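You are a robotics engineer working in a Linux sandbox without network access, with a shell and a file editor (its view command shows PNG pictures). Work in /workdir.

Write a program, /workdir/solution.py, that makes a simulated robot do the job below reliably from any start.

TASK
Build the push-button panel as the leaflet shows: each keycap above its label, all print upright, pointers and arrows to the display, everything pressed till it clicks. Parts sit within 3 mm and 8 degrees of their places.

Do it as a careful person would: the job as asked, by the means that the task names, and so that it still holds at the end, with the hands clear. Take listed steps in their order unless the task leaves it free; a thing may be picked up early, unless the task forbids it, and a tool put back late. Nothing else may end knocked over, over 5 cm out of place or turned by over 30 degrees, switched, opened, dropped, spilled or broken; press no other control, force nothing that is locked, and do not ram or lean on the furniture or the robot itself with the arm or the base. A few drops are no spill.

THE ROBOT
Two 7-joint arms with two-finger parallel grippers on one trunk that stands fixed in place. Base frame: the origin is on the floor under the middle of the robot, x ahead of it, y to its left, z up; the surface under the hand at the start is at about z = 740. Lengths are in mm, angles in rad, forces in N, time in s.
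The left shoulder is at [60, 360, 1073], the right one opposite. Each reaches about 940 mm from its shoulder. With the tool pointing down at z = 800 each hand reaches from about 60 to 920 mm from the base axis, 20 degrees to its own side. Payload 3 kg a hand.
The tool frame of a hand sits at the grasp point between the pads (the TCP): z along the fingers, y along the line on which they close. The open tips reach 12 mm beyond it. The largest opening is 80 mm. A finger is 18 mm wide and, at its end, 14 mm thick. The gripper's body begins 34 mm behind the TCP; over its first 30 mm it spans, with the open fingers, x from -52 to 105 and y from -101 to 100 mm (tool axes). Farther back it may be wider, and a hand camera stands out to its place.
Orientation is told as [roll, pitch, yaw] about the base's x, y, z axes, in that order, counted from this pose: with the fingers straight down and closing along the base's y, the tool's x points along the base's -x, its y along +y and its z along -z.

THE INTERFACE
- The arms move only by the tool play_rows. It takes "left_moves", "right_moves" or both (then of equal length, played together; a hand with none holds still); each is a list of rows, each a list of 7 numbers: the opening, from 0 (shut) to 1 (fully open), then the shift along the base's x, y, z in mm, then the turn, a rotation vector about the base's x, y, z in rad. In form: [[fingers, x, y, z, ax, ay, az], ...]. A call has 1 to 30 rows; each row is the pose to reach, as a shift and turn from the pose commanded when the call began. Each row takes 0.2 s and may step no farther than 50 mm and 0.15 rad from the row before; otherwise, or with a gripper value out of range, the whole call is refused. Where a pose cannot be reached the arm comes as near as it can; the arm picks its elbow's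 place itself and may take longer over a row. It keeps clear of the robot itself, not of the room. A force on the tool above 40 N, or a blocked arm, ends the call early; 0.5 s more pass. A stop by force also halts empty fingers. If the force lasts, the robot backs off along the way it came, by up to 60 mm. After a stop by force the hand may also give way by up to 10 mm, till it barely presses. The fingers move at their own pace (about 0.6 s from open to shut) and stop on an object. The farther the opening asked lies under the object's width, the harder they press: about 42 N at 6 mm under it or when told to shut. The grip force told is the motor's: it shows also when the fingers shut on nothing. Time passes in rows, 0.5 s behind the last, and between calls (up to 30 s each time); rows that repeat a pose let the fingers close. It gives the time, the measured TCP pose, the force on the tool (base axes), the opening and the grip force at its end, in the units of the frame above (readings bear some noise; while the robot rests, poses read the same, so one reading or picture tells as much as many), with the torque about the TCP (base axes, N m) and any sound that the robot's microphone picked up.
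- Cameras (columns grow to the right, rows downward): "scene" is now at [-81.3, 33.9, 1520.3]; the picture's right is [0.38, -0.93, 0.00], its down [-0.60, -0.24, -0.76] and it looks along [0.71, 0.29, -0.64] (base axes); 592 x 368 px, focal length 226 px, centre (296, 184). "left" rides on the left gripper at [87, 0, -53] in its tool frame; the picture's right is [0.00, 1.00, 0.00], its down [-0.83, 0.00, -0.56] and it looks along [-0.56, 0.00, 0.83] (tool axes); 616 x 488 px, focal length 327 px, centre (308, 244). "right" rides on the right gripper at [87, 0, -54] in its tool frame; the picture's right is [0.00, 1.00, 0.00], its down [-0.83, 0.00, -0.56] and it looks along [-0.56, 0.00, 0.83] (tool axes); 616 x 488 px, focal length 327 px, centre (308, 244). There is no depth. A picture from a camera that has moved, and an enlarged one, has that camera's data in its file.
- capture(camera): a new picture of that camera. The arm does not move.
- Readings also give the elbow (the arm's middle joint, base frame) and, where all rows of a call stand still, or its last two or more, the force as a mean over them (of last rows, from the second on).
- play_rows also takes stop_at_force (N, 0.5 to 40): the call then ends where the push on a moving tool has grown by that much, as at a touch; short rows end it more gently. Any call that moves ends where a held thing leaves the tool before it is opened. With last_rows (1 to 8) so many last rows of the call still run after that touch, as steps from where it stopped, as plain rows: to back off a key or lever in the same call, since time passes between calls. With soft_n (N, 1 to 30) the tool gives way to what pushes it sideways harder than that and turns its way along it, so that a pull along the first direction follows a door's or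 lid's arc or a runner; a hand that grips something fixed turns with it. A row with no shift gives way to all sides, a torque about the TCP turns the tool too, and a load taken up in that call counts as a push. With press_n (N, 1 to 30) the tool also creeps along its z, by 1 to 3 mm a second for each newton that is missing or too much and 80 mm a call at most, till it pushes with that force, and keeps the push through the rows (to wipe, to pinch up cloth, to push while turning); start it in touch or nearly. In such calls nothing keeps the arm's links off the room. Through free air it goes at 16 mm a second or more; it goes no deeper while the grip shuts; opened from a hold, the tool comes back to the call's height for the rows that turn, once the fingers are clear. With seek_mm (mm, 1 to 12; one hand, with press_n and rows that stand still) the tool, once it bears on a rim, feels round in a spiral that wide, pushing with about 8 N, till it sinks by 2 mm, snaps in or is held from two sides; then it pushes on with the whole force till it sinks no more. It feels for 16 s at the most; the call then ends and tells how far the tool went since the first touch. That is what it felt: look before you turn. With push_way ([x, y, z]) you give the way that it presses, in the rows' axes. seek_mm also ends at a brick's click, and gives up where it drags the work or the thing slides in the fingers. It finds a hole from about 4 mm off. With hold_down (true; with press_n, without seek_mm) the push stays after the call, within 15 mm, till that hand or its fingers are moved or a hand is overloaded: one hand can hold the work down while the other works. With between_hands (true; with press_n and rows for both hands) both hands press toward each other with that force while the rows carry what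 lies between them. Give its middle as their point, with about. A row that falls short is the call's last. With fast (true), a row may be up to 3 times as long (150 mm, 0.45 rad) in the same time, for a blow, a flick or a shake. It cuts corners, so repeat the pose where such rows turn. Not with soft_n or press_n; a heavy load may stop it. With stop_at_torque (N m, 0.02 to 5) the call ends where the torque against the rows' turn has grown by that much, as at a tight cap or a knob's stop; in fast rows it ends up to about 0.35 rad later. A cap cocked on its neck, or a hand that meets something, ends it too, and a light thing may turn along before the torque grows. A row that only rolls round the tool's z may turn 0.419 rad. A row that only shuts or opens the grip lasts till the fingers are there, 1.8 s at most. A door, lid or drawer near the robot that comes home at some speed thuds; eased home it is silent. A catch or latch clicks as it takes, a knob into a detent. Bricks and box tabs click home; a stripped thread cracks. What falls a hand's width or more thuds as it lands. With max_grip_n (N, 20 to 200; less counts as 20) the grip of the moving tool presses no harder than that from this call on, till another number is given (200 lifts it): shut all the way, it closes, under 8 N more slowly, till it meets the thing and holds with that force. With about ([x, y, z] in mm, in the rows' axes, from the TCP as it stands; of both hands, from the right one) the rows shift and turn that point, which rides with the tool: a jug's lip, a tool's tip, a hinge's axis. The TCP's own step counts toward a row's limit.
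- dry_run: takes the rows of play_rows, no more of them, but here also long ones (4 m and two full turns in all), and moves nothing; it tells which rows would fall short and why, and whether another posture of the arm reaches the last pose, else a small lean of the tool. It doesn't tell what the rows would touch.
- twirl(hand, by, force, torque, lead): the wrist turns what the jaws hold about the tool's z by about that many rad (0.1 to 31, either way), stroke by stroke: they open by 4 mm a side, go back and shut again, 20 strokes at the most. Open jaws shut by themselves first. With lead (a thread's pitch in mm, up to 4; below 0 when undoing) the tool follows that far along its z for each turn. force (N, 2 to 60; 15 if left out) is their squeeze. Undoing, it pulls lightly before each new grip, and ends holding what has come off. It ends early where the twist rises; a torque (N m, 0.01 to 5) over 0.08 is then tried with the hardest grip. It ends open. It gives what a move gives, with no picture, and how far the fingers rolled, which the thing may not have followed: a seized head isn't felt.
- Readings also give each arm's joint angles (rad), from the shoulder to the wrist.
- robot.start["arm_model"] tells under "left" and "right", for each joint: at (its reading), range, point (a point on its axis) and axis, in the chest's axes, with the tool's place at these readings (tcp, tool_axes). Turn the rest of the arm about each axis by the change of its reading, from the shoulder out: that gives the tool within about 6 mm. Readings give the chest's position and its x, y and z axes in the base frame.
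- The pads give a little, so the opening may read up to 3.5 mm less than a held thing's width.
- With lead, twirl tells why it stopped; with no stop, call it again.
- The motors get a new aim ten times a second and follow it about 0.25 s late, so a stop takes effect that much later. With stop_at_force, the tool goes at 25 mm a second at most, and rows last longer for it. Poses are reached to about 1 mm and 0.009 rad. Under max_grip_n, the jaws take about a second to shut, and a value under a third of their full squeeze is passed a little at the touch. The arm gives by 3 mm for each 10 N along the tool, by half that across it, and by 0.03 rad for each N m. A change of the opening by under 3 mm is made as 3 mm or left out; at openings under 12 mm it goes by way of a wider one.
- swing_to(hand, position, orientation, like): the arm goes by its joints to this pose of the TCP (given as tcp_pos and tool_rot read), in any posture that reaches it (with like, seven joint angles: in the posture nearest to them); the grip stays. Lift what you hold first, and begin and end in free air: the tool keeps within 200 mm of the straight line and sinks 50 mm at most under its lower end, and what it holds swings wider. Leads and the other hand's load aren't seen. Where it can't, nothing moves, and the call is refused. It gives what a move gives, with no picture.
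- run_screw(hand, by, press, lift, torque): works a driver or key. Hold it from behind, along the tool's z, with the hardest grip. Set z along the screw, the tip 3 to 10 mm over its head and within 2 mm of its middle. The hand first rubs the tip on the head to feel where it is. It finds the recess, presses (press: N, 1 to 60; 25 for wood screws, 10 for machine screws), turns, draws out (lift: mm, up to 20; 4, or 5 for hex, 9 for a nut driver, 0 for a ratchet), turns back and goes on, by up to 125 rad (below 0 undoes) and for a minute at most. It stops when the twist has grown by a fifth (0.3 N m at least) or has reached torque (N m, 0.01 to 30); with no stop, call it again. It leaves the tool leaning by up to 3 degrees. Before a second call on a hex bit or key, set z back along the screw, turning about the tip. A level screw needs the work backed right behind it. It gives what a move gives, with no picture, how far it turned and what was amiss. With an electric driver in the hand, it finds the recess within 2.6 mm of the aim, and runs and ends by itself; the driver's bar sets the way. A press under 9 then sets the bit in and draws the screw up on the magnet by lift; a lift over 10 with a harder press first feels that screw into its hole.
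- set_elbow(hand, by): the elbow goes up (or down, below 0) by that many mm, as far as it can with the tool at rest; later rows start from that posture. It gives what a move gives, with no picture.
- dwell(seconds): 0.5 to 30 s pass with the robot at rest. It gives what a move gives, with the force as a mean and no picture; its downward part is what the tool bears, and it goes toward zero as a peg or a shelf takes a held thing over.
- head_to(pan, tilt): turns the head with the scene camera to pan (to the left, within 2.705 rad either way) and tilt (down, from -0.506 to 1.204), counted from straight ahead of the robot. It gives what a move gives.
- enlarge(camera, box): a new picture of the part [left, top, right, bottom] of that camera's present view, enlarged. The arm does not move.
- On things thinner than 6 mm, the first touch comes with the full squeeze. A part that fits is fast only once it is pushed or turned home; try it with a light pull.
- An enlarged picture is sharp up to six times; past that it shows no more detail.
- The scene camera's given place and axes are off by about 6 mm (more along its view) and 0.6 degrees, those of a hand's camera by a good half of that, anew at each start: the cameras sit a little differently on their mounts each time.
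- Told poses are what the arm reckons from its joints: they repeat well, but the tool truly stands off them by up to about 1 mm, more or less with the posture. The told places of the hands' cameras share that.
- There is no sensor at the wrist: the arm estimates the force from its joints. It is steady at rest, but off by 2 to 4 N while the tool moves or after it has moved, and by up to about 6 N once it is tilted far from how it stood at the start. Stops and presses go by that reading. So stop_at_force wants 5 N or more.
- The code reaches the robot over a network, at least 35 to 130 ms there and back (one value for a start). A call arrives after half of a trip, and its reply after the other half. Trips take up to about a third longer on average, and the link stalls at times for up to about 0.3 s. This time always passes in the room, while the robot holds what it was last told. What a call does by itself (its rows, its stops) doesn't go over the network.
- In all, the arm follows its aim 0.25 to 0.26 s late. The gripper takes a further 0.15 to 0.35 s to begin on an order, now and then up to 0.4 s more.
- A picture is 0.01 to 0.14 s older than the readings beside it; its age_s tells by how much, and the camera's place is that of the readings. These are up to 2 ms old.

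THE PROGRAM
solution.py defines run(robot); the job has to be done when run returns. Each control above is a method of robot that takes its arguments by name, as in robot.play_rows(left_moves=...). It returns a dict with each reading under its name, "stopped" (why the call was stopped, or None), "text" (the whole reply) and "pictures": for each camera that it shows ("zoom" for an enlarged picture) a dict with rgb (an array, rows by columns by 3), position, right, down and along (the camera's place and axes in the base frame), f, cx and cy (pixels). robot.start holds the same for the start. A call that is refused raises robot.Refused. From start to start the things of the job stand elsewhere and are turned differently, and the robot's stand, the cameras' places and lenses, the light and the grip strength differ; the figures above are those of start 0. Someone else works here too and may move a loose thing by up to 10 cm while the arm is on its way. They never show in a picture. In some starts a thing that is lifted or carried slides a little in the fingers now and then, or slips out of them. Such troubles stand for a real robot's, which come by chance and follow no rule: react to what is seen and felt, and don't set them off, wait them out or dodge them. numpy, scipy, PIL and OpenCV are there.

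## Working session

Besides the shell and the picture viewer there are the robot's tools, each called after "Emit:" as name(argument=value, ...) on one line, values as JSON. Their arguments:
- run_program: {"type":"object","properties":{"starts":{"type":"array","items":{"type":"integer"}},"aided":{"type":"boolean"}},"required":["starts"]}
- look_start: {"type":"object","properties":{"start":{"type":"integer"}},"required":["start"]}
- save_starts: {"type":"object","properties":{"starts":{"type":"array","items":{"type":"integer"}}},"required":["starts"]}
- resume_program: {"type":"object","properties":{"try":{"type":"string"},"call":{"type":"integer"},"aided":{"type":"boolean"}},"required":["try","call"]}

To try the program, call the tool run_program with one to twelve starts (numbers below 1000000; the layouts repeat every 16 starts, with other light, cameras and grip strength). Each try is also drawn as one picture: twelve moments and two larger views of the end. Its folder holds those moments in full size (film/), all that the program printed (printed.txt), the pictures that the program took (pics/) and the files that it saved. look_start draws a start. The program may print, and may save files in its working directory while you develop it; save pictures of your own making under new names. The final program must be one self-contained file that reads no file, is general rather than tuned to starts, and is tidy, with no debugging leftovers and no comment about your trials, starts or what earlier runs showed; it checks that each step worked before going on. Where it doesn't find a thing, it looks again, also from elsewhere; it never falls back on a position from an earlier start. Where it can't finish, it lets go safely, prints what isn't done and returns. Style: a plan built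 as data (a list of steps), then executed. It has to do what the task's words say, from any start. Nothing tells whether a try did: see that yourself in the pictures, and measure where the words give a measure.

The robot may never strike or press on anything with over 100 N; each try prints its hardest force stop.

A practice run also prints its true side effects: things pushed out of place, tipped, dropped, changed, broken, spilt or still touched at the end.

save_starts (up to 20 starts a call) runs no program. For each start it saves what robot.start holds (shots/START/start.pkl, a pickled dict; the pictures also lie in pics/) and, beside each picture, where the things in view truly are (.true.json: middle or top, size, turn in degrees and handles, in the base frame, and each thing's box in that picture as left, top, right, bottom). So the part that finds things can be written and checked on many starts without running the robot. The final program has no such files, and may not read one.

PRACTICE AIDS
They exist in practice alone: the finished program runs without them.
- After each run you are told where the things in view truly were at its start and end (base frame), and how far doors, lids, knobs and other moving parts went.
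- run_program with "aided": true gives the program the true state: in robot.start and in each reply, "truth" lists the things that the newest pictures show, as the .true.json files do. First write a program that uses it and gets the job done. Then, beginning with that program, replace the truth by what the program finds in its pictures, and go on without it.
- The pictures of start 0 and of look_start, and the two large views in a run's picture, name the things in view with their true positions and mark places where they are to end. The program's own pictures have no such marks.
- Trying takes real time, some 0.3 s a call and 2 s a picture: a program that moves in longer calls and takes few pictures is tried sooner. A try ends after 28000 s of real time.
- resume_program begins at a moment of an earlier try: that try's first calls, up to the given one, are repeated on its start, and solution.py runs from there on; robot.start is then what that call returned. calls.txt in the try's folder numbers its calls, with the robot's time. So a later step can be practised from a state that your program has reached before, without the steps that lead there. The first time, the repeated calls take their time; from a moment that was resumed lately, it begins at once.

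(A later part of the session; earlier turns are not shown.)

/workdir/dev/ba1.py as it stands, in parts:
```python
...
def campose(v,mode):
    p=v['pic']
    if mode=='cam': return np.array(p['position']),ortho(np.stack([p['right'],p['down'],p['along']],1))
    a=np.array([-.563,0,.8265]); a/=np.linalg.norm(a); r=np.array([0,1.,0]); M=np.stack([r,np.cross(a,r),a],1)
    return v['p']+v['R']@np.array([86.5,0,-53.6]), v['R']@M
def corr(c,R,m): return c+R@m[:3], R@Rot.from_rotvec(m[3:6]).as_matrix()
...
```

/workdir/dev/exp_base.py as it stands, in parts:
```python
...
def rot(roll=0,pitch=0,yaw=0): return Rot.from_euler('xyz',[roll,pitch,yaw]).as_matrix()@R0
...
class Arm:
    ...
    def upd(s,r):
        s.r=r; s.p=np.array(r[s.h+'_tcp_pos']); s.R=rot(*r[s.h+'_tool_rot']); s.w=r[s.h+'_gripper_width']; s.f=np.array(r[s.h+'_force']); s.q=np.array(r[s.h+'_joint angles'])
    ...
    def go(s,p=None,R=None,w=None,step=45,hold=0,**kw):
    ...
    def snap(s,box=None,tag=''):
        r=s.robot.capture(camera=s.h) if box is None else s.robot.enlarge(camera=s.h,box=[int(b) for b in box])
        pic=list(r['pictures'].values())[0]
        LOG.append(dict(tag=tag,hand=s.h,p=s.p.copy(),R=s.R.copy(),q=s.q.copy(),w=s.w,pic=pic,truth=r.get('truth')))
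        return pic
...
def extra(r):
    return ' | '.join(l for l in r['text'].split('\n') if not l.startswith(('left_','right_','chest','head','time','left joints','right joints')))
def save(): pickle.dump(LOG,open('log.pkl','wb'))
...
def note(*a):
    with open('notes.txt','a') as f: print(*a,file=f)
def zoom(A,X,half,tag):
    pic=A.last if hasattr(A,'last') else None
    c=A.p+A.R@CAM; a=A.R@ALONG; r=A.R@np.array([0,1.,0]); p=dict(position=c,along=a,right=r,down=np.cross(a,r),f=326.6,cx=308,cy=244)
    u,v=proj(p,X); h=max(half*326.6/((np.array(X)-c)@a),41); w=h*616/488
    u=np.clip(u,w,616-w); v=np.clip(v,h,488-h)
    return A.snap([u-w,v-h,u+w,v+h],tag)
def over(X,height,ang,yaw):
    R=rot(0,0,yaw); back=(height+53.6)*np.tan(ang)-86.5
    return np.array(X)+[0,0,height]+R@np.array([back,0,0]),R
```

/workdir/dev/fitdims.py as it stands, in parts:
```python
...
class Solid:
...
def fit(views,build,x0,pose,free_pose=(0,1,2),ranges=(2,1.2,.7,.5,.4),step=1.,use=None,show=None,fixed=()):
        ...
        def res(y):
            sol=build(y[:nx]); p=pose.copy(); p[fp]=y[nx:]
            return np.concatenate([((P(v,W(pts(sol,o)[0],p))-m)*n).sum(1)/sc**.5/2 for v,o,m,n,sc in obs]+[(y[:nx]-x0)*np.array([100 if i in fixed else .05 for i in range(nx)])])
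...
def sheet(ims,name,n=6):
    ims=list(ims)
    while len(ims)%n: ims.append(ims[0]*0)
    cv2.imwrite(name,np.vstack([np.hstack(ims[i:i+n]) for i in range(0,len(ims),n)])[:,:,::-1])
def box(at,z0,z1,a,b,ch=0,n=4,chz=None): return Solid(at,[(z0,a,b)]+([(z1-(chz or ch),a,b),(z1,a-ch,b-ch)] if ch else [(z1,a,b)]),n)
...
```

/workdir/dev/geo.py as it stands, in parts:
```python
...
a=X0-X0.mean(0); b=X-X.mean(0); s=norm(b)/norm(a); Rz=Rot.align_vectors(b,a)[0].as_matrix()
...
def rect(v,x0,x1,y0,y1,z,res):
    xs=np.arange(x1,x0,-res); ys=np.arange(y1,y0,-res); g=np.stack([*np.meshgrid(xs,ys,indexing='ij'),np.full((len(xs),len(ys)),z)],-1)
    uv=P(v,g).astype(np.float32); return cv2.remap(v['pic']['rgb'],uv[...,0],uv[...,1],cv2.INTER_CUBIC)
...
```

View /workdir/pics/a.png

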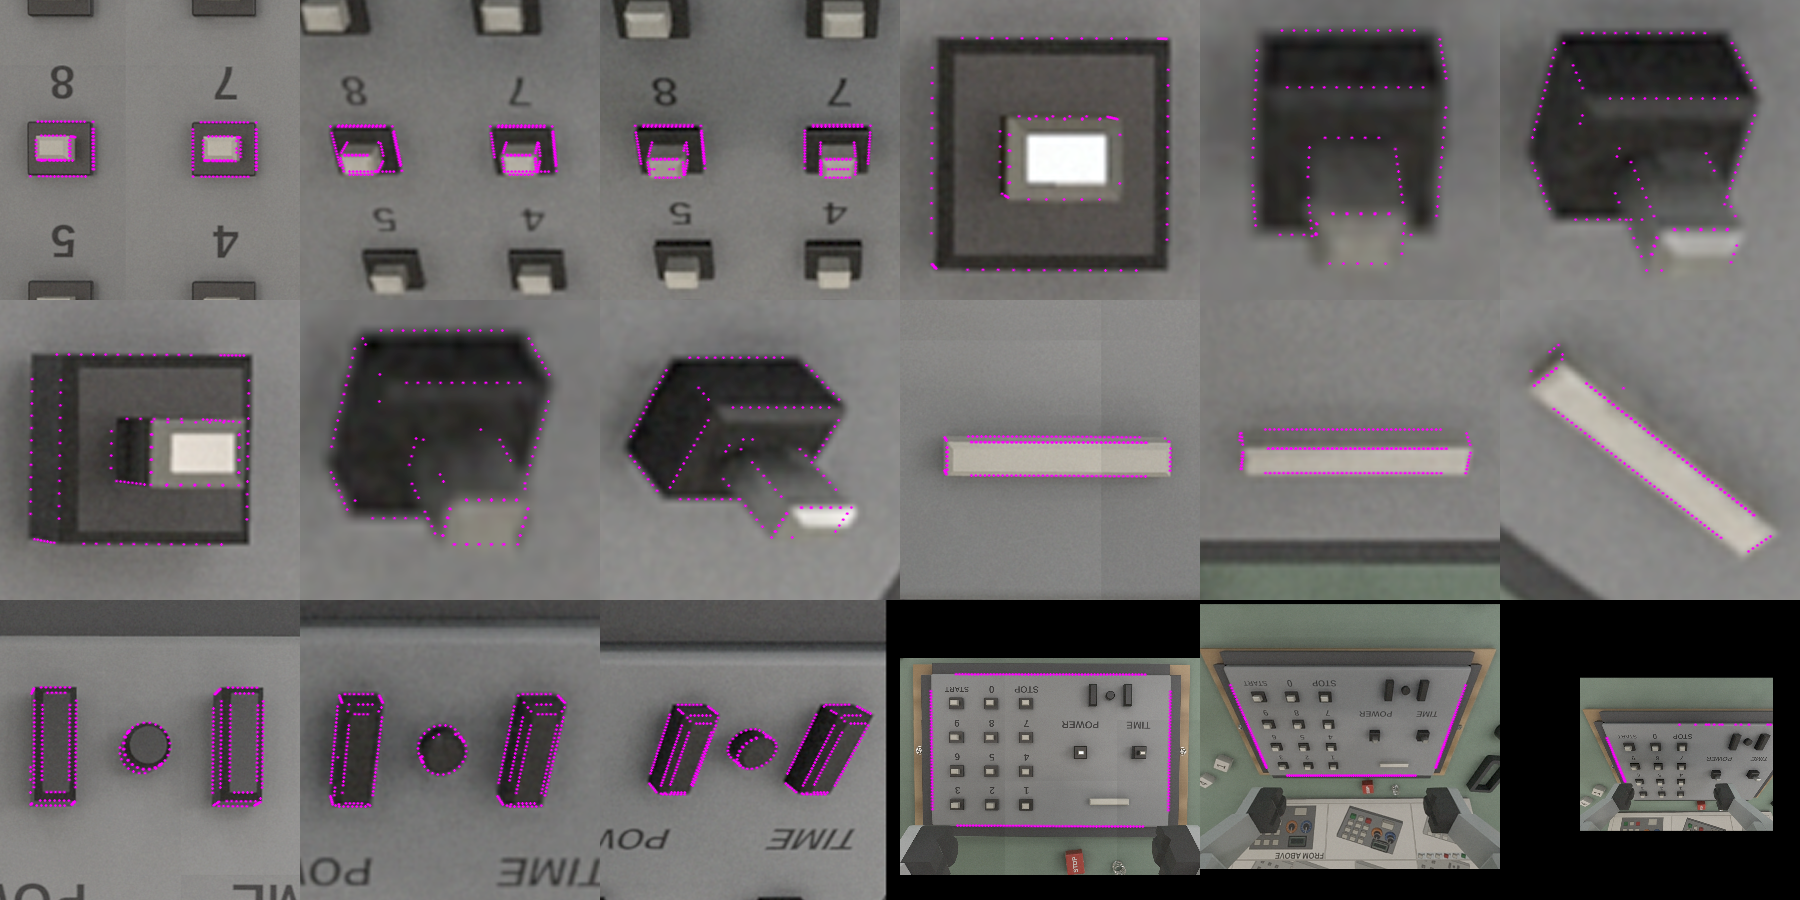

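```bash
cd /workdir; cat > dev/fitparts.py <<'EOF'
import sys; sys.path.insert(0,'dev')
from fitdims import *
L=pickle.load(open('runs/006_start0/log.pkl','rb'))
def V(tag,hand=None):
    out=[]
    for l in L:
        if l['tag']==tag and (hand is None or l['hand']==hand):
            c,R=corr(*campose(l,'cam'),B2['m'][l['hand']]); out.append(dict(pic=l['pic'],c=c+[0,0,760-B2['z']]+([0,-.5,0] if l['hand']=='left' else [0,.5,0]),R=R))
    return out
if __name__=='__main__':
    ims=[]; res={}
    def run(name,views,build,x0,pose,**k):
        sh=[]; x,p,e=fit(views,build,x0,[pose[0],pose[1],np.radians(pose[2]),740],show=sh,ranges=(4,3,2,1.2,.7,.5,.4),**k); print(name,x,p[:2],np.degrees(p[2]).round(1),e.round(3)); ims.extend([sh[0],sh[min(2,len(sh)-1)]]); res[name]=(x,p)
    bx=lambda x:[box([0,0],x[3],x[0],x[1],x[2])]
    run('three',V('three','left'),bx,[12,9.5,11.5,0],(456,45,97))
    run('nine',V('nine'),bx,[12,9.5,11.5,0],(581,-252,268))
    run('six',V('six'),bx,[12,9.5,11.5,0],(511,7,9))
    run('display',V('display'),bx,[10,12,30,0],(660,410,117))
    run('knob',V('knob'),lambda x:[box([0,0],x[3],x[0],x[1],x[1],x[2],n=36)],[18,15,1,0],(672,319,85),free_pose=(0,1))
    run('ring',V('ring'),lambda x:[box([0,0],x[2],x[0],x[1],x[1],n=48)],[8,23,0],(509,228,-64),free_pose=(0,1))
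    t=[]
    for n,c,z in [('open',(442,197),755),('bezel',(755,318),752),('spring',(795,181),752)]:
        for v in V(n)[:2]:
            h=50 if n!='spring' else 15
            t.append(cv2.resize(rect(v,c[0]-h,c[0]+h,c[1]-h,c[1]+h,z,h/150),(300,300)))
    sheet(ims+t,'pics/a.png'); pickle.dump(res,open('dev/parts.pkl','wb'))
EOF
time python3 dev/fitparts.py
```

```text
three [10.79  9.33 11.52 -0.36] [456.91  44.64] 96.5 0.105
nine [11.31  9.48 12.05  0.7 ] [ 581.54 -251.59] 268.3 0.18
six [11.21  9.34 11.39  0.47] [512.44   7.41] 8.8 0.13
display [ 9.57 12.88 29.28 -1.12] [660.84 410.58] 116.5 0.083
knob [15.69 15.1  -0.03 -1.43] [673.39 318.94] 85.0 0.118
ring [ 7.88 22.98  7.89] [510.05 227.04] -64.0 0.147
real	0m2.180s
user	0m2.226s
sys	0m0.152s
```

View /workdir/pics/a.png

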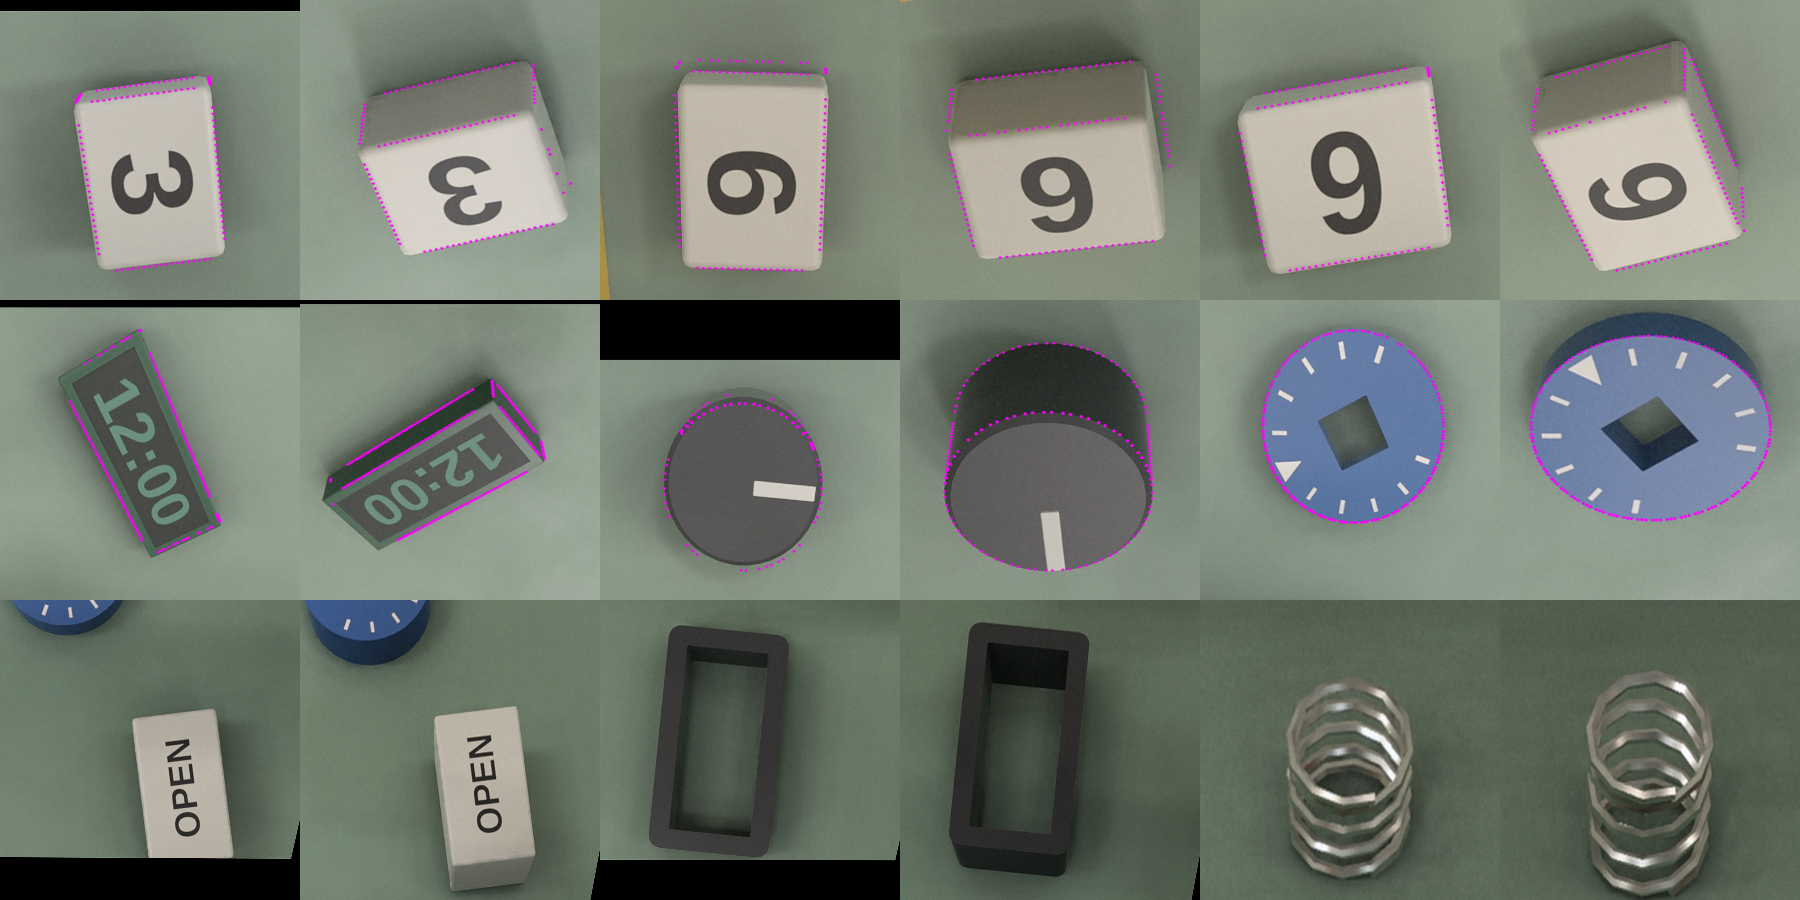

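```bash
cd /workdir; cat > dev/fitparts2.py <<'EOF'
import sys; sys.path.insert(0,'dev')
from fitparts import *
ims=[]
def run(name,views,build,x0,pose,ranges=(3,2,1.2,.7,.5,.4),**k):
    sh=[]; x,p,e=fit(views,build,x0,[pose[0],pose[1],np.radians(pose[2]),740],show=sh,ranges=ranges,**k); print(name,x,p[:2],np.degrees(p[2]).round(1),e.round(3),len(sh)); ims.extend([sh[0],sh[min(2,len(sh)-1)]])
bx=lambda x:[box([0,0],x[3],x[0],x[1],x[2])]
VV=V1[:-1]+V2
run('six',VV,bx,[12,9.5,11.5,0],(511,7,9))
run('eight',VV,bx,[12,9.5,11.5,0],(553,-70,-8))
run('knob',VV,lambda x:[box([0,0],x[3],x[0],x[1],x[1],x[2],n=36)],[18,15,1,0],(672,319,85),free_pose=(0,1),fixed=(2,))
run('ring',VV,lambda x:[box([0,0],x[2],x[0],x[1],x[1],n=48)],[8,23,0],(509,228,-64),free_pose=(0,1))
run('bezel',V1[:-1],bx,[14,20,37.5,0],(758,315,-96),step=2)
run('open',V('open'),bx,[15,14,26,0],(425,186,97))
pose=[686.67,44.3,0,760]
sh=[]; x,p,e=fit(V1+V2,lambda x:[box(x[:2],x[2],x[3],x[4],x[5])],[-21,61,-20,-16,94,148],pose,free_pose=(),show=sh,step=5,ranges=(3,2,1,.7),use=lambda o,X:np.abs(X[:,1]-61)>130); print('board',x,e); ims+=[sh[2],sh[3]]
sh=[]; x,p,e=fit(V1+V2,lambda x:[box(x[:2],x[2],x[3],x[4],x[5])],[-21,61,-16,-6,92,126],pose,free_pose=(),show=sh,step=5,ranges=(3,2,1,.7),use=lambda o,X:np.abs(X[:,0]+21)>85); print('rail',x,e); ims+=[sh[2],sh[3]]
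sheet(ims,'pics/a.png')
EOF
time python3 dev/fitparts2.py
```

```text
six [11.01  9.35 11.27  0.02] [511.66   7.5 ] 8.5 0.12 23
eight [11.09  9.3  11.36  0.54] [553.17 -69.46] -7.9 0.109 15
knob [16.78 14.78 -0.17 -0.09] [673.02 318.66] 85.0 0.095 21
ring [ 7.27 23.06 -0.25] [510.19 227.82] -64.0 0.094 24
bezel [12.23 18.54 37.13  0.01] [757.07 314.76] -94.8 0.147 6
open [15.7  13.77 25.92 -0.46] [428.34 186.49] 96.9 0.114 4
board [-22.97  58.76 -15.01 -15.    91.69 148.47] 0.13981650749887714
rail [-20.88  60.98 -13.85  -6.58  92.5  125.16] 0.10051610683129786
real	0m6.293s
user	0m9.764s
sys	0m0.316s
```

View /workdir/pics/a.png

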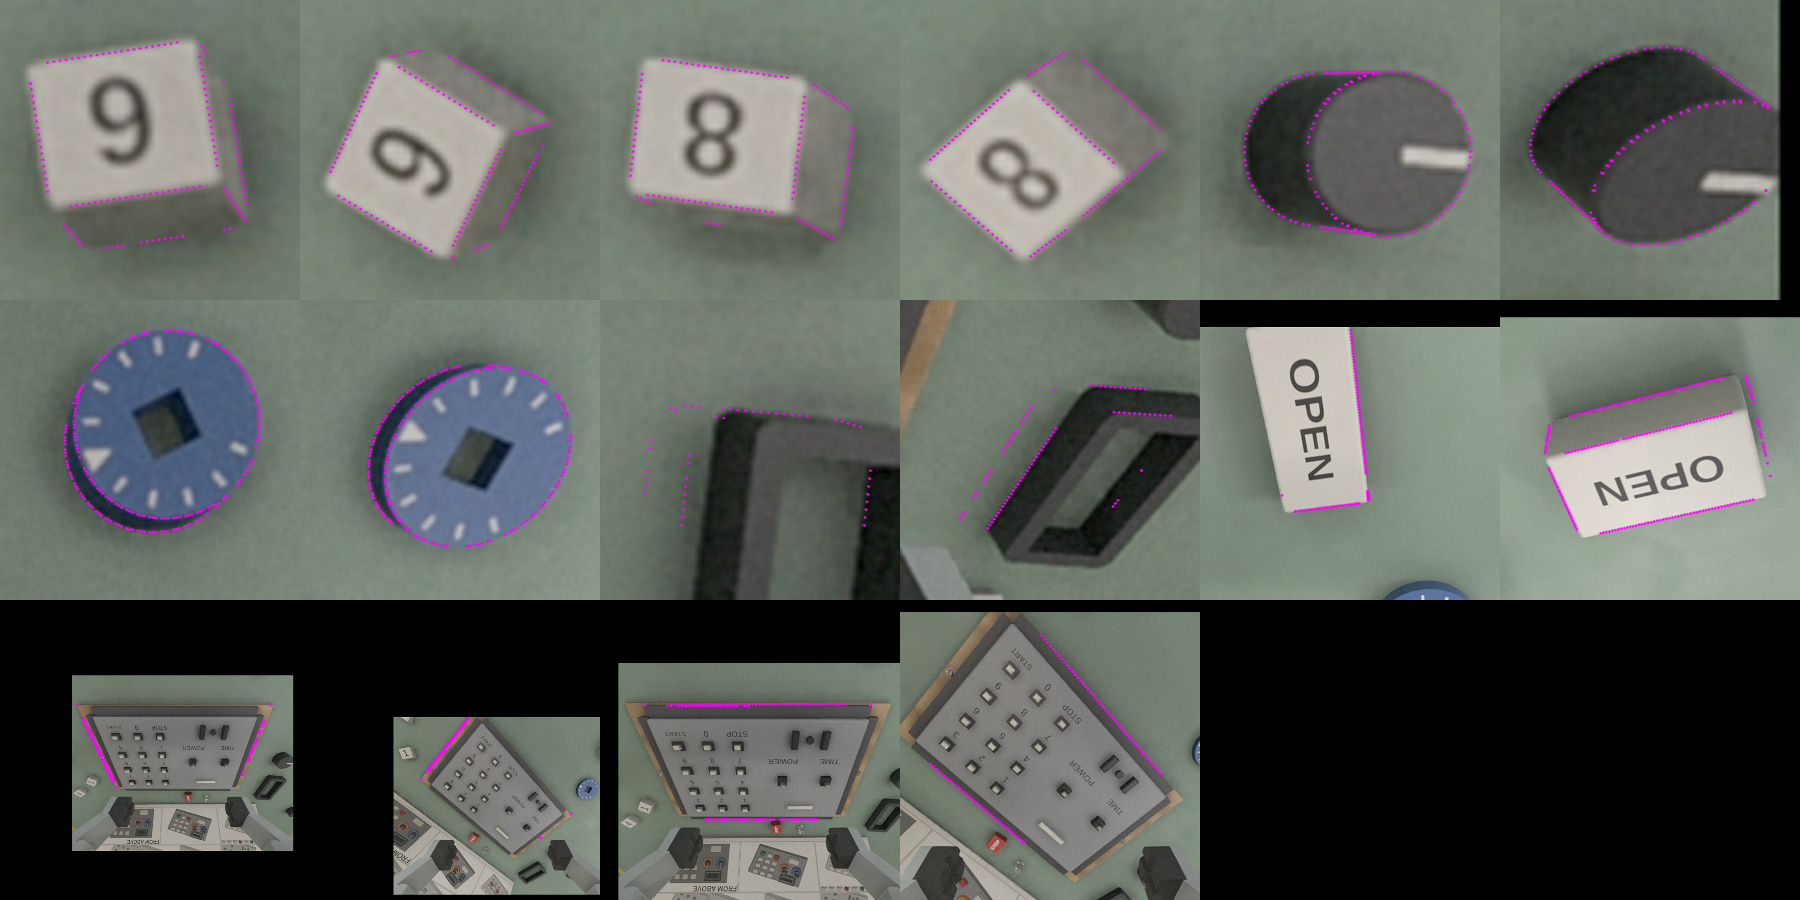

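```bash
cd /workdir; cat > dev/leaf.py <<'EOF'
import sys; sys.path.insert(0,'dev')
from fitparts import *
sift=cv2.SIFT_create(); VV=V1[:3]+V2[:5]+V2[15:20]+V2[9:10]
K=[sift.detectAndCompute(cv2.resize(cv2.cvtColor(v['pic']['rgb'],cv2.COLOR_RGB2GRAY),None,fx=2,fy=2),None) for v in VV]
pts3=[]
def ray(v,p): d=v['R']@np.array([(p[0]/2+.25-308)/326.6,(p[1]/2+.25-244)/326.6,1]); return d/norm(d)
for i in range(len(VV)):
  for j in range(i):
    if norm(VV[i]['c']-VV[j]['c'])<60: continue
    for a,b in cv2.BFMatcher().knnMatch(K[i][1],K[j][1],2):
        if a.distance<.7*b.distance:
            d1=ray(VV[i],K[i][0][a.queryIdx].pt); d2=ray(VV[j],K[j][0][a.trainIdx].pt)
            t,e=np.linalg.lstsq(np.c_[d1,-d2],VV[j]['c']-VV[i]['c'],rcond=None)[:2]
            X=VV[i]['c']+d1*t[0]
            if len(e) and e[0]<.2 and 800<X[0]<950 and X[2]>748 and abs(X[1]-100)<150: pts3.append(X)
X=np.array(pts3); print(len(X),X.min(0),X.max(0))
r=least_squares(lambda p:p[0]+p[1]*(X[:,1]-100)+p[2]*(X[:,2]-740)-X[:,0],[820,0,.2],loss='cauchy'); print(r.x*[1,100,100],np.degrees(np.arctan(r.x[2])),np.median(abs(r.fun)))
p=r.x; ims=[]
sc=[dict(pic=l['pic'],c=l['pic']['position'],R=np.stack([l['pic'][k] for k in('right','down','along')],1)) for l in L if l['tag']=='scene']
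for v in [V2[0],V2[15],sc[1]]:
    zs=np.arange(1050,720,-1.); ys=np.arange(330,-130,-1.); Z,Y=np.meshgrid(zs,ys,indexing='ij')
    uv=P(v,np.stack([p[0]+p[1]*(Y-100)+p[2]*(Z-740),Y,Z],-1)).astype(np.float32); im=cv2.remap(v['pic']['rgb'],uv[...,0],uv[...,1],cv2.INTER_CUBIC)
    im[::50,::4]=(255,0,0); im[::4,30::50]=(255,0,0); ims.append(im)
a=np.hstack(ims); b=np.hstack([V2[7]['pic']['rgb'],V2[11]['pic']['rgb']]); b=np.pad(b,((0,0),(0,a.shape[1]-b.shape[1]),(0,0)))
cv2.imwrite('pics/a.png',np.vstack([a,b])[:,:,::-1])
EOF
python3 dev/leaf.py
```

```text
2516 [801.7  -47.24 750.54] [893.7  249.31 849.38]
[823.28  -0.94  57.23] 29.783165206209762 1.1685992420268576
```

View /workdir/pics/a.png

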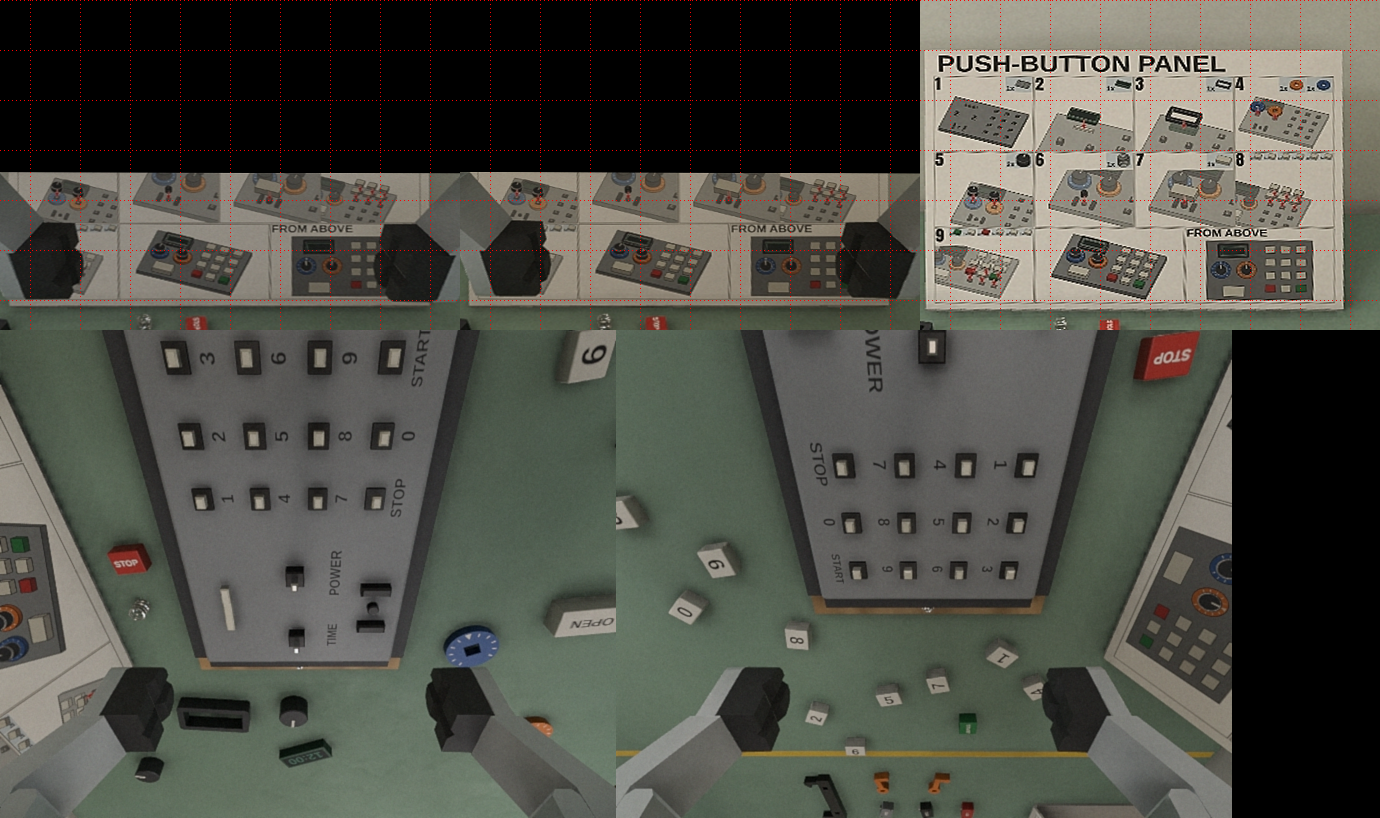

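```bash
cd /workdir; cat > dev/e3.py <<'EOF'
O=np.array([686.6,44.5,760.])
def settle(A,p,R,tol=.25):
    A.go(p,R)
    for i in range(5):
        e=p-A.p
        if np.linalg.norm(e[:2])<tol: break
        A.go(A.cp+e*.8)
    return i
def short(r): return extra(r).replace('stops so far','ssf')[:260]
def pickplace(A,name,xy,yaw,rel,width,dst,zseat,tip=1.5,off=(0,0),force=25):
    Rp=rot(0,0,np.radians(yaw+rel)); Rq=rot(0,0,np.radians(rel)); z=740+12+tip
    A.go([*A.cp[:2],850]); A.go([*xy,850],Rp,w=min(80,width+14)); A.go([*xy,790]); zoom(A,[*xy,746],40,name+'0')
    settle(A,np.array([*xy,z+12]),Rp); A.go(A.cp-[0,0,12])
    r=A.go(w=0,hold=0); note(name,'grip',A.w,r[A.h+'_gripper_force'],A.p-[*xy,z],A.f,short(r)); zoom(A,[*xy,746],max(width*.8,25),name+'1')
    zg=A.p[2]
    r=A.go([*A.cp[:2],830]); T=np.array([O[0]+dst[0]+off[0],O[1]+dst[1]+off[1],zg+20.2+zseat])
    r=A.go([*T[:2],830],Rq); n=settle(A,T+[0,0,dst[2]+3],Rq); note('  over',n,A.p-T,A.f,A.w,short(r)); zoom(A,A.p+[0,0,-8],max(width*.8,25),name+'2')
    r=A.go(A.cp-[0,0,dst[2]+6],stop_at_force=7,step=2); note('  touch',A.p-T,A.f,short(r))
    for fn in (8,15,force):
        r=A.go(hold=6,press_n=fn); A.cp=A.p.copy(); note('  press',fn,A.p-T,A.f,A.w,short(r))
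        if 'click' in r['text']: break
    zoom(A,A.p+[0,0,-8],max(width*.8,25),name+'3')
    r=A.go(w=width+4); note('  open',A.p-T,A.f,A.w,short(r)); r=A.go(A.cp+[0,0,40]); note('  up',short(r)); zoom(A,[*T[:2],768],max(width*.8,25),name+'4')
def run(robot):
    L=Arm(robot,'left'); Rr=Arm(robot,'right')
    Rr.go([400,-480,1000],rot()); L.go([600,350,850],rot())
    pickplace(L,'display',(660.7,410.4),116.5,-90,26,(31,122,5),0)
    L.go([*L.cp[:2],860]); p,R=over([757,322,746],110,.5,0); L.go(p,R); zoom(L,[757,322,746],60,'bezel')
    pickplace(L,'ring',(510,227.8),-64,0,46,(-20,152,17),0,tip=1)
    pickplace(L,'knob',(673,318.8),85,-90,30,(-20,152,10),8,tip=6)
    pickplace(L,'spring',(795,181),0,0,13,(-78,122,5),0,force=15)
    pickplace(L,'open',(428.3,186.7),96.9,-90,28,(-78,122,12),0,tip=3)
    pickplace(L,'three',(456.7,44.8),96.5,-90,19,(35,-36,8),0)
    pickplace(L,'six',(511.8,7.5),8.6,-90,19,(0,-36,8),0,off=(1,0))
    pickplace(L,'eight',(553.3,-69.4),-7.9,-90,19,(-35,0,8),0,off=(0,2))
    L.go([*L.cp[:2],900]); L.go([600,110,900],rot()); L.snap(tag='end')
    save()
EOF
cat dev/exp_base.py dev/e3.py > solution.py
```

```text
(no output)
```

Emit:
run_program(starts=[0])

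```text
start 0: the program ran to its end; ended at 235 s after 235 calls; force stops 1, the hardest at 52 N; side effects: none; picture: runs/007_start0/film.png
truly, at the start (base frame, mm): time dial ring middle [509.0, 228.0, 744.0], turned -154.0 degrees; power dial ring middle [404.0, 365.0, 744.0], turned -127.0 degrees; button spring middle [795.0, 181.0, 746.0], turned -156.0 degrees; seven keycap middle [675.0, -131.0, 746.0], turned 104.0 degrees; start keycap middle [709.0, -204.0, 746.0], turned -88.0 degrees; two keycap middle [548.0, -185.0, 746.0], turned 66.0 degrees; four keycap middle [772.0, -140.0, 746.0], turned 125.0 degrees; nine keycap middle [581.0, -252.0, 746.0], turned 178.0 degrees; zero keycap middle [469.0, -38.0, 746.0], turned -134.0 degrees; stop keycap middle [788.0, 132.0, 746.0], turned -174.0 degrees; one keycap middle [732.0, -92.0, 746.0], turned 145.0 degrees; six keycap middle [511.0, 7.0, 746.0], turned -81.0 degrees; three keycap middle [456.0, 45.0, 746.0], turned 7.0 degrees; eight keycap middle [553.0, -70.0, 746.0], turned -98.0 degrees; five keycap middle [627.0, -154.0, 746.0], turned 13.0 degrees; pointer knob middle [672.0, 319.0, 749.0], turned -5.0 degrees
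truly, at the end (base frame, mm): time dial ring middle [667.0, 196.0, 764.0], turned -91.0 degrees; power dial ring middle [404.0, 365.0, 744.0], turned -127.0 degrees; seven keycap middle [675.0, -131.0, 746.0], turned 104.0 degrees; start keycap middle [709.0, -204.0, 746.0], turned -88.0 degrees; two keycap middle [548.0, -185.0, 746.0], turned 66.0 degrees; four keycap middle [772.0, -140.0, 746.0], turned 125.0 degrees; nine keycap middle [581.0, -252.0, 746.0], turned 178.0 degrees; zero keycap middle [469.0, -38.0, 746.0], turned -134.0 degrees; stop keycap middle [788.0, 132.0, 746.0], turned -174.0 degrees; one keycap middle [732.0, -92.0, 746.0], turned 145.0 degrees; six keycap middle [686.0, 8.0, 769.0], turned -90.0 degrees; three keycap middle [721.0, 8.0, 769.0], turned -90.0 degrees; eight keycap middle [651.0, 44.0, 769.0], turned -90.0 degrees; five keycap middle [627.0, -154.0, 746.0], turned 13.0 degrees; pointer knob middle [666.0, 196.0, 779.0], turned -90.0 degrees; pointer knob middle [857.0, 443.0, 749.0], turned -104.0 degrees
```

```bash
cd /workdir; grep -v '^SHORT' runs/007_start0/notes.txt | sed -e 's/stopped in row \([0-9]*\) (left hand): the force on the tool changed by as much as was asked; the commanded pose now lies on the row.s line, as far along as the tool got/STOPF\1/' -e 's/ssf: [0-9], the hardest at [0-9]* N//' | cut -c1-260; grep '^SHORT' runs/007_start0/notes.txt | grep -v 'as much as' | cut -c1-300 | head -8;  cat > /tmp/c.py <<'EOF'
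import pickle, numpy as np, cv2
L=pickle.load(open('runs/007_start0/log.pkl','rb'))
f=[cv2.resize(l['pic']['rgb'],(308,244),interpolation=cv2.INTER_AREA) for l in L if l['tag'] not in('bezel','end')]
cv2.imwrite('pics/a.png',np.vstack([np.hstack(f[i:i+5]) for i in range(0,len(f)-10,5)])[:,:,::-1])
EOF
python3 /tmp/c.py
```

```text
display grip 25.0 42.4 [-0.3  0.   0.2] [ 0.7 -1.4  1.1] 
  over 0 [0.  0.2 7.7] [ 0.6 -0.6  0.7] 25.0 
  touch [ 0.2 -0.2  4.2] [1.2 0.2 0.6] STOPF5
  press 8 [ 0.6 -0.3  0.9] [-2.5  0.4  8.1] 25.0 
  press 15 [ 0.6 -0.3  0.8] [-6.4  1.6 15.8] 25.0 
  press 25 [ 0.6 -0.3  0.6] [-11.7   3.4  26.3] 25.0 
  open [ 0.6 -0.3  1. ] [ 1.2 -0.5  1.1] 30.0 
  up 
ring grip 45.0 41.6 [ 0.4  0.5 -0.6] [ 0.8 -0.2  2.9] 
  over 0 [ 0.   0.  21.2] [ 0.1 -0.6  0.9] 45.0 
  touch [ 0.3 -0.5  0.1] [ 0.3 -0.9  1.5] STOPF12
  press 8 [ 0.4 -0.6  0.1] [-2.9 -0.2  7.9] 45.0 
  press 15 [ 0.4 -0.7 -0.1] [-6.   0.8 16.1] 45.0 
  press 25 [ 0.4 -0.7 -0.1] [-9.2  0.5 25.4] 45.0 
  open [ 0.3 -0.7  0. ] [-0.2 -1.6  1.5] 50.0 
  up 
knob grip 29.0 41.6 [-0.2  0.1  0. ] [-0.1 -0.3  1. ] 
  over 4 [-0.8  0.2 12.9] [ 0.4 -0.5  0.8] 29.0 
  touch [-0.8  0.1  9.2] [-0.3 -0.5  1.8] STOPF5
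  press 8 [-0.4  0.   9.2] [-2.4  0.1  7.9] 29.0 
  press 15 [ 0.3 -0.6  8.1] [-4.5 -0.6 13.4] 29.0 
  press 25 [ 0.3 -0.7  8.1] [-9.9  1.3 26.3] 29.0 
  open [ 0.5 -0.5  8.2] [-0.7 -0.3  1.6] 34.0 
  up 
spring grip 12.0 41.8 [ 0.4  0.  -0.1] [ 0.8 -0.5  2.1] 
  over 4 [-0.3 -0.2  8.4] [-0.1 -0.4  0.9] 12.0 
  touch [-0.3 -0.3  7.1] [-1.4  1.3  2. ] STOPF4
  press 8 [ 0.5 -0.6  6.8] [-3.5  2.2  8.7] 12.0 
  press 15 [ 0.8 -0.7  6.8] [-4.8  0.9 14.7] 12.0 
  press 15 [ 0.8 -0.7  6.8] [-4.7  1.2 14.7] 12.0 
  open [ 0.7 -0.7  6.9] [-0.6  0.   2.3] 17.0 
  up 
open grip 27.2 42.0 [-0.5  0.2 -0.4] [-0.4  0.8  1.8] 
  over 4 [ 0.6 -0.5 15.5] [0.7 0.8 2.3] 27.2 
  touch [ 0.3 -0.3  6.4] [ 0.6 -0.2  2.1] STOPF8
  press 8 [ 0.6 -0.2  1.5] [-3.6  1.9  9. ] 27.2 
  press 15 [ 0.6 -0.3  1.4] [-3.9  3.4 14.8] 27.2 
  press 25 [0.2 0.2 0.3] [-8.3  5.7 24.5] 27.2 heard: snap
  open [0.  0.3 0.3] [-0.6  0.1  1.6] 32.2 
  up 
three grip 18.2 42.2 [-0.5  0.7  0.3] [-0.6  1.3  1.2] 
  over 4 [ 0.6 -0.1 10.7] [0.9 0.  2. ] 18.2 
  touch [ 0.8 -0.3  7.6] [-0.1  0.3  1.6] STOPF4
  press 8 [ 0.5 -0.2  4.4] [-3.5  0.6  8.6] 18.2 
  press 15 [ 0.4 -0.2  4.2] [-5.3  0.7 14.8] 18.2 
  press 25 [ 0.5 -0.2  3.2] [-11.5   5.1  25.4] 18.2 heard: snap
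  open [ 0.4 -0.2  3.1] [-1.1 -0.9  2.5] 23.2 
  up 
six grip 18.2 42.2 [-0.7  0.4  0.6] [-0.1  0.4  1.3] 
  over 4 [-0.2 -0.2 11.4] [ 0.3 -0.3  1.3] 18.2 
  touch [-0.3  0.   7.1] [-0.7 -1.   0.9] STOPF6
  press 8 [-0.5  0.   4. ] [-1.8  1.7  7. ] 18.2 
  press 15 [-0.5  0.   3.9] [-5.5  3.9 14.7] 18.2 
  press 25 [-0.3  0.3  2.8] [-10.7   7.4  25.9] 18.2 heard: snap
  open [-0.7  0.2  3.2] [-1.6  1.3  2.1] 23.0 
  up 
eight grip 18.2 42.0 [0.6 0.1 0.2] [-0.1  0.2  0.5] 
  over 4 [ 0.1 -0.4 10.8] [0.  0.5 1.4] 18.2 
  touch [ 0.  -0.5  8.5] [1.6 1.  1.9] STOPF6
  press 8 [ 0.5 -0.4  8.4] [3.2 0.2 5.6] 18.2 
  press 15 [ 1.1 -0.6  8.2] [ 0.2  2.3 13.8] 18.2 
  press 25 [-0.1 -1.6  2.7] [-0.8 -0.2  4. ] 18.2 heard: snap |  | stopped in row 4 (left hand): the force on the tool passed its limit at 52 N (the readings are from after the stop); the commanded pose is now the measured one
  open [-0.2 -1.6  2.6] [-0.4 -0.4  3. ] 23.2 
  up 
SHORT left [717.8 166.3 778.1] [718.2 166.2 774.8] None 
SHORT left [718.2 166.2 814.5] [717.5 166.4 802.5] None 
SHORT left [667.  195.8 812.5] [666.6 196.4 799.7] None 
SHORT left [666.9 195.8 834.3] [666.  196.5 822.3] None 
SHORT left [609.4 165.8 820.4] [608.1 166.8 814.2] None 
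SHORT left [608.9 166.2 781.2] [609.2 166.3 776.3] None 
SHORT left [608.8 166.7 815.1] [608.6 166.6 804.7] None 
SHORT left [722.4   8.2 781.6] [722.1   8.3 778.4] None 
```

View /workdir/pics/a.png

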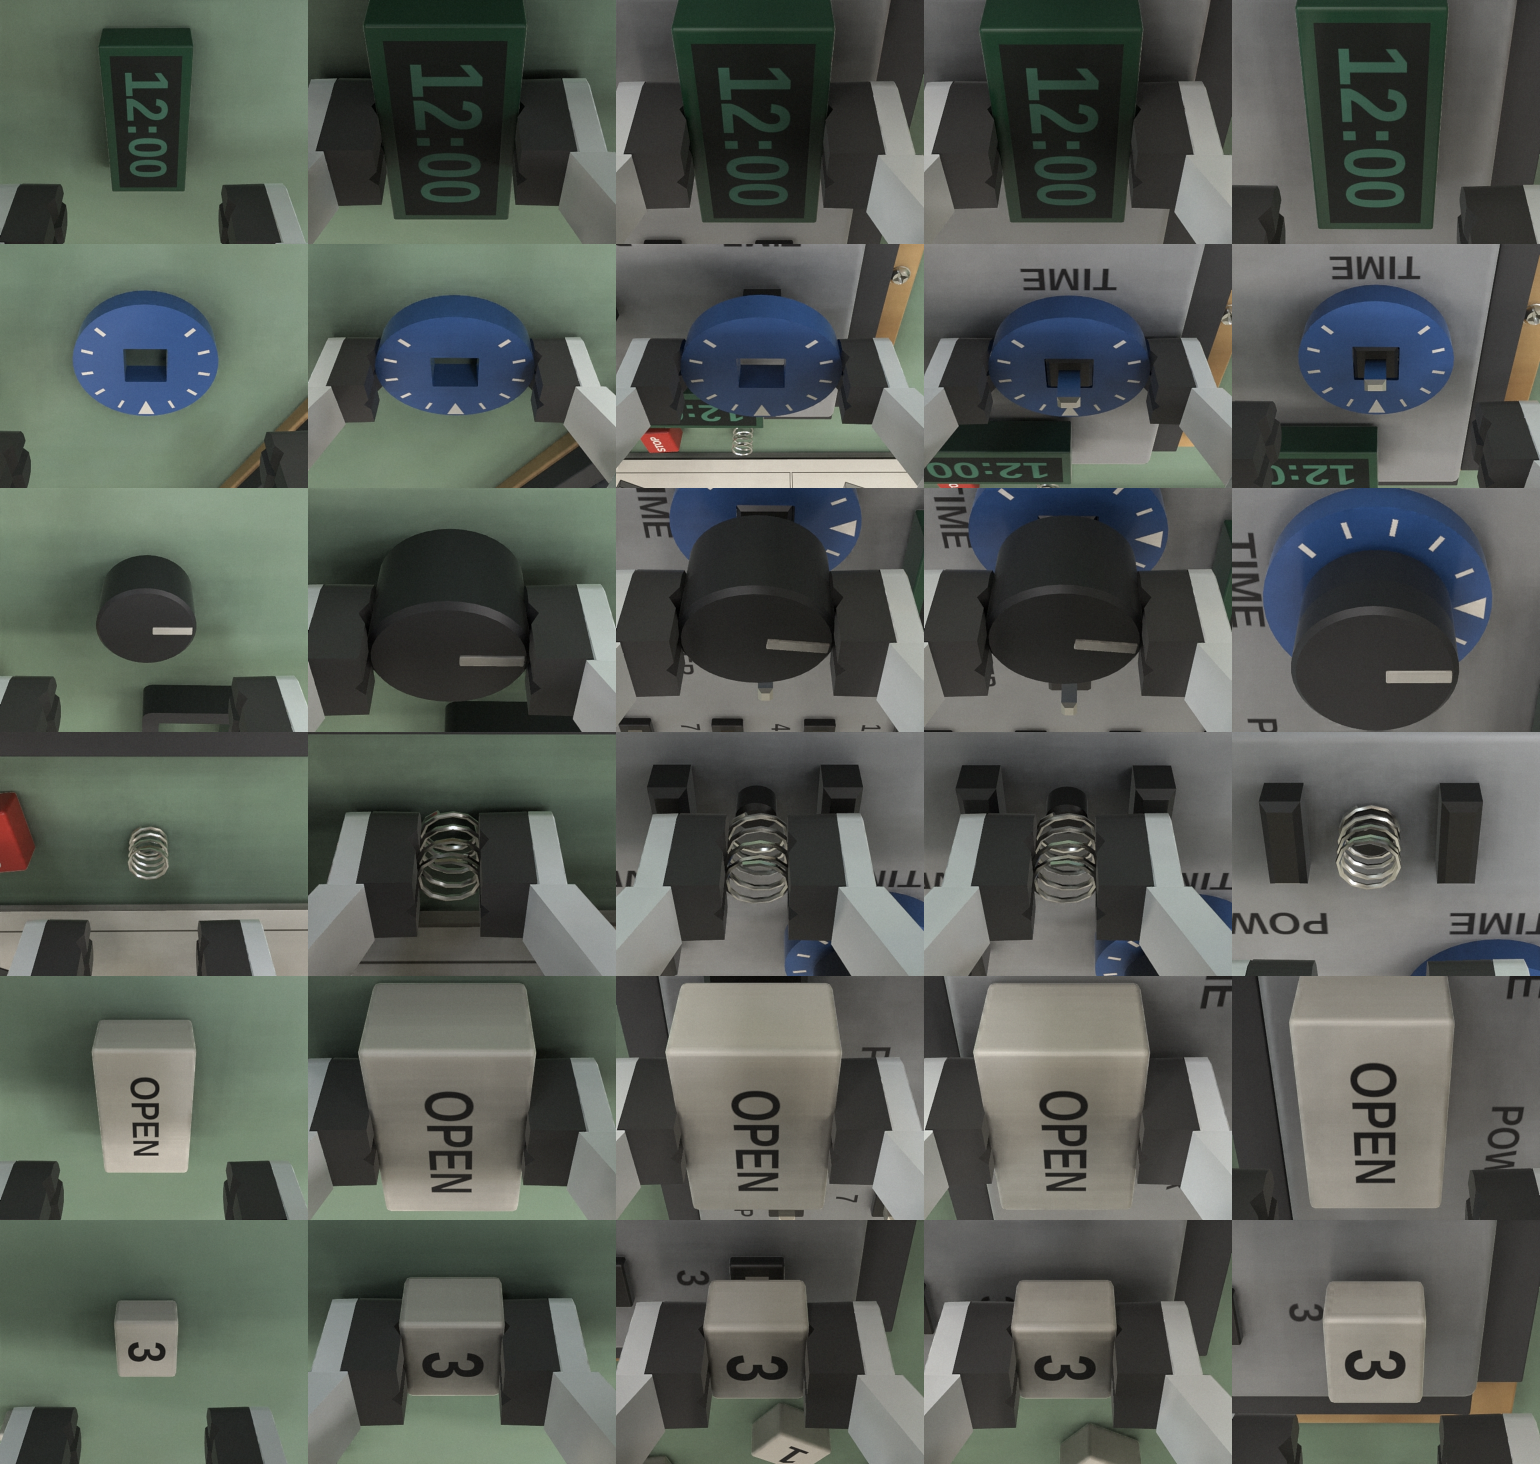

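```bash
cd /workdir; tail -3 runs/007_start0/calls.txt; python3 - <<'EOF'
s=open('dev/e3.py').read()
s=s[:s.index('def run')]+'''
def press(A,name,xy,top,yaw=-90,forces=(10,15,20,25,30)):
    T=np.array([O[0]+xy[0],O[1]+xy[1],760+top+12])
    A.go([*A.cp[:2],830],w=0); A.go([*T[:2],830],rot(0,0,np.radians(yaw))); A.go(T+[0,0,5])
    r=A.go(A.cp-[0,0,10],stop_at_force=6,step=2); note(name,'touch',A.p-T,A.f,short(r)[-40:])
    for fn in forces:
        r=A.go(hold=4,press_n=fn); A.cp=A.p.copy(); note('  press',fn,A.p-T,A.f,short(r),r['time'])
    r=robot_.dwell(seconds=.5); A.upd(r); note('  rest',A.p-T,A.f)
    r=A.go(A.cp+[0,0,5]); note('  up5',A.p-T,A.f); r=A.go(A.cp+[0,0,35]); note('  up',A.p-T)
def run(robot):
    global robot_; robot_=robot
    L=Arm(robot,'left')
    press(L,'panel',(-50,60),0,forces=(5,10))
    press(L,'display',(31,122),10)
    press(L,'knob',(-20,152),27)
    press(L,'key',(35,-36),15)
    press(L,'open',(-78,122),16)
    pickplace(L,'bezel',(757.2,321.5),-95+0,90,38,(31,122,12),0,tip=2,force=30)
    press(L,'bezel',(31+16,122),13)
    pickplace(L,'ring2',(404.7,365),-37,-45,46,(-20,92,17),0,tip=1,force=30)
    L.go([*L.cp[:2],900],w=80); L.go([600,130,880],rot()); L.snap(tag='end'); L.go([680,100,850],rot(0,0,-1.57)); L.snap(tag='end')
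    save()
'''
open('dev/e4.py','w').write(s)
EOF
cat > /tmp/c.py <<'EOF'
import sys; sys.path.insert(0,'dev')
from fitparts import *
L2=pickle.load(open('runs/007_start0/log.pkl','rb')); L+=L2
vs=V('bezel'); sh=[]
x,p,e=fit(vs,lambda x:[box([0,0],0,x[0],x[1],x[2])],[13,20,37.5],[757,321,np.radians(-95),739.8],show=sh,ranges=(4,3,2,1,.6,.5)); print(x,p,np.degrees(p[2]))
im=rect(vs[0],p[0]-50,p[0]+50,p[1]-50,p[1]+50,739.8+x[0],1/3)
sheet(sh+[im[:300,:300]],'pics/a.png',4)
EOF
python3 /tmp/c.py
```

```text
233 231.6 s play_rows
234 234.6 s play_rows
235 234.6 s capture
[13.6  20.59 36.92] [757.   321.35  -1.67 739.8 ] -95.79090627258856
```

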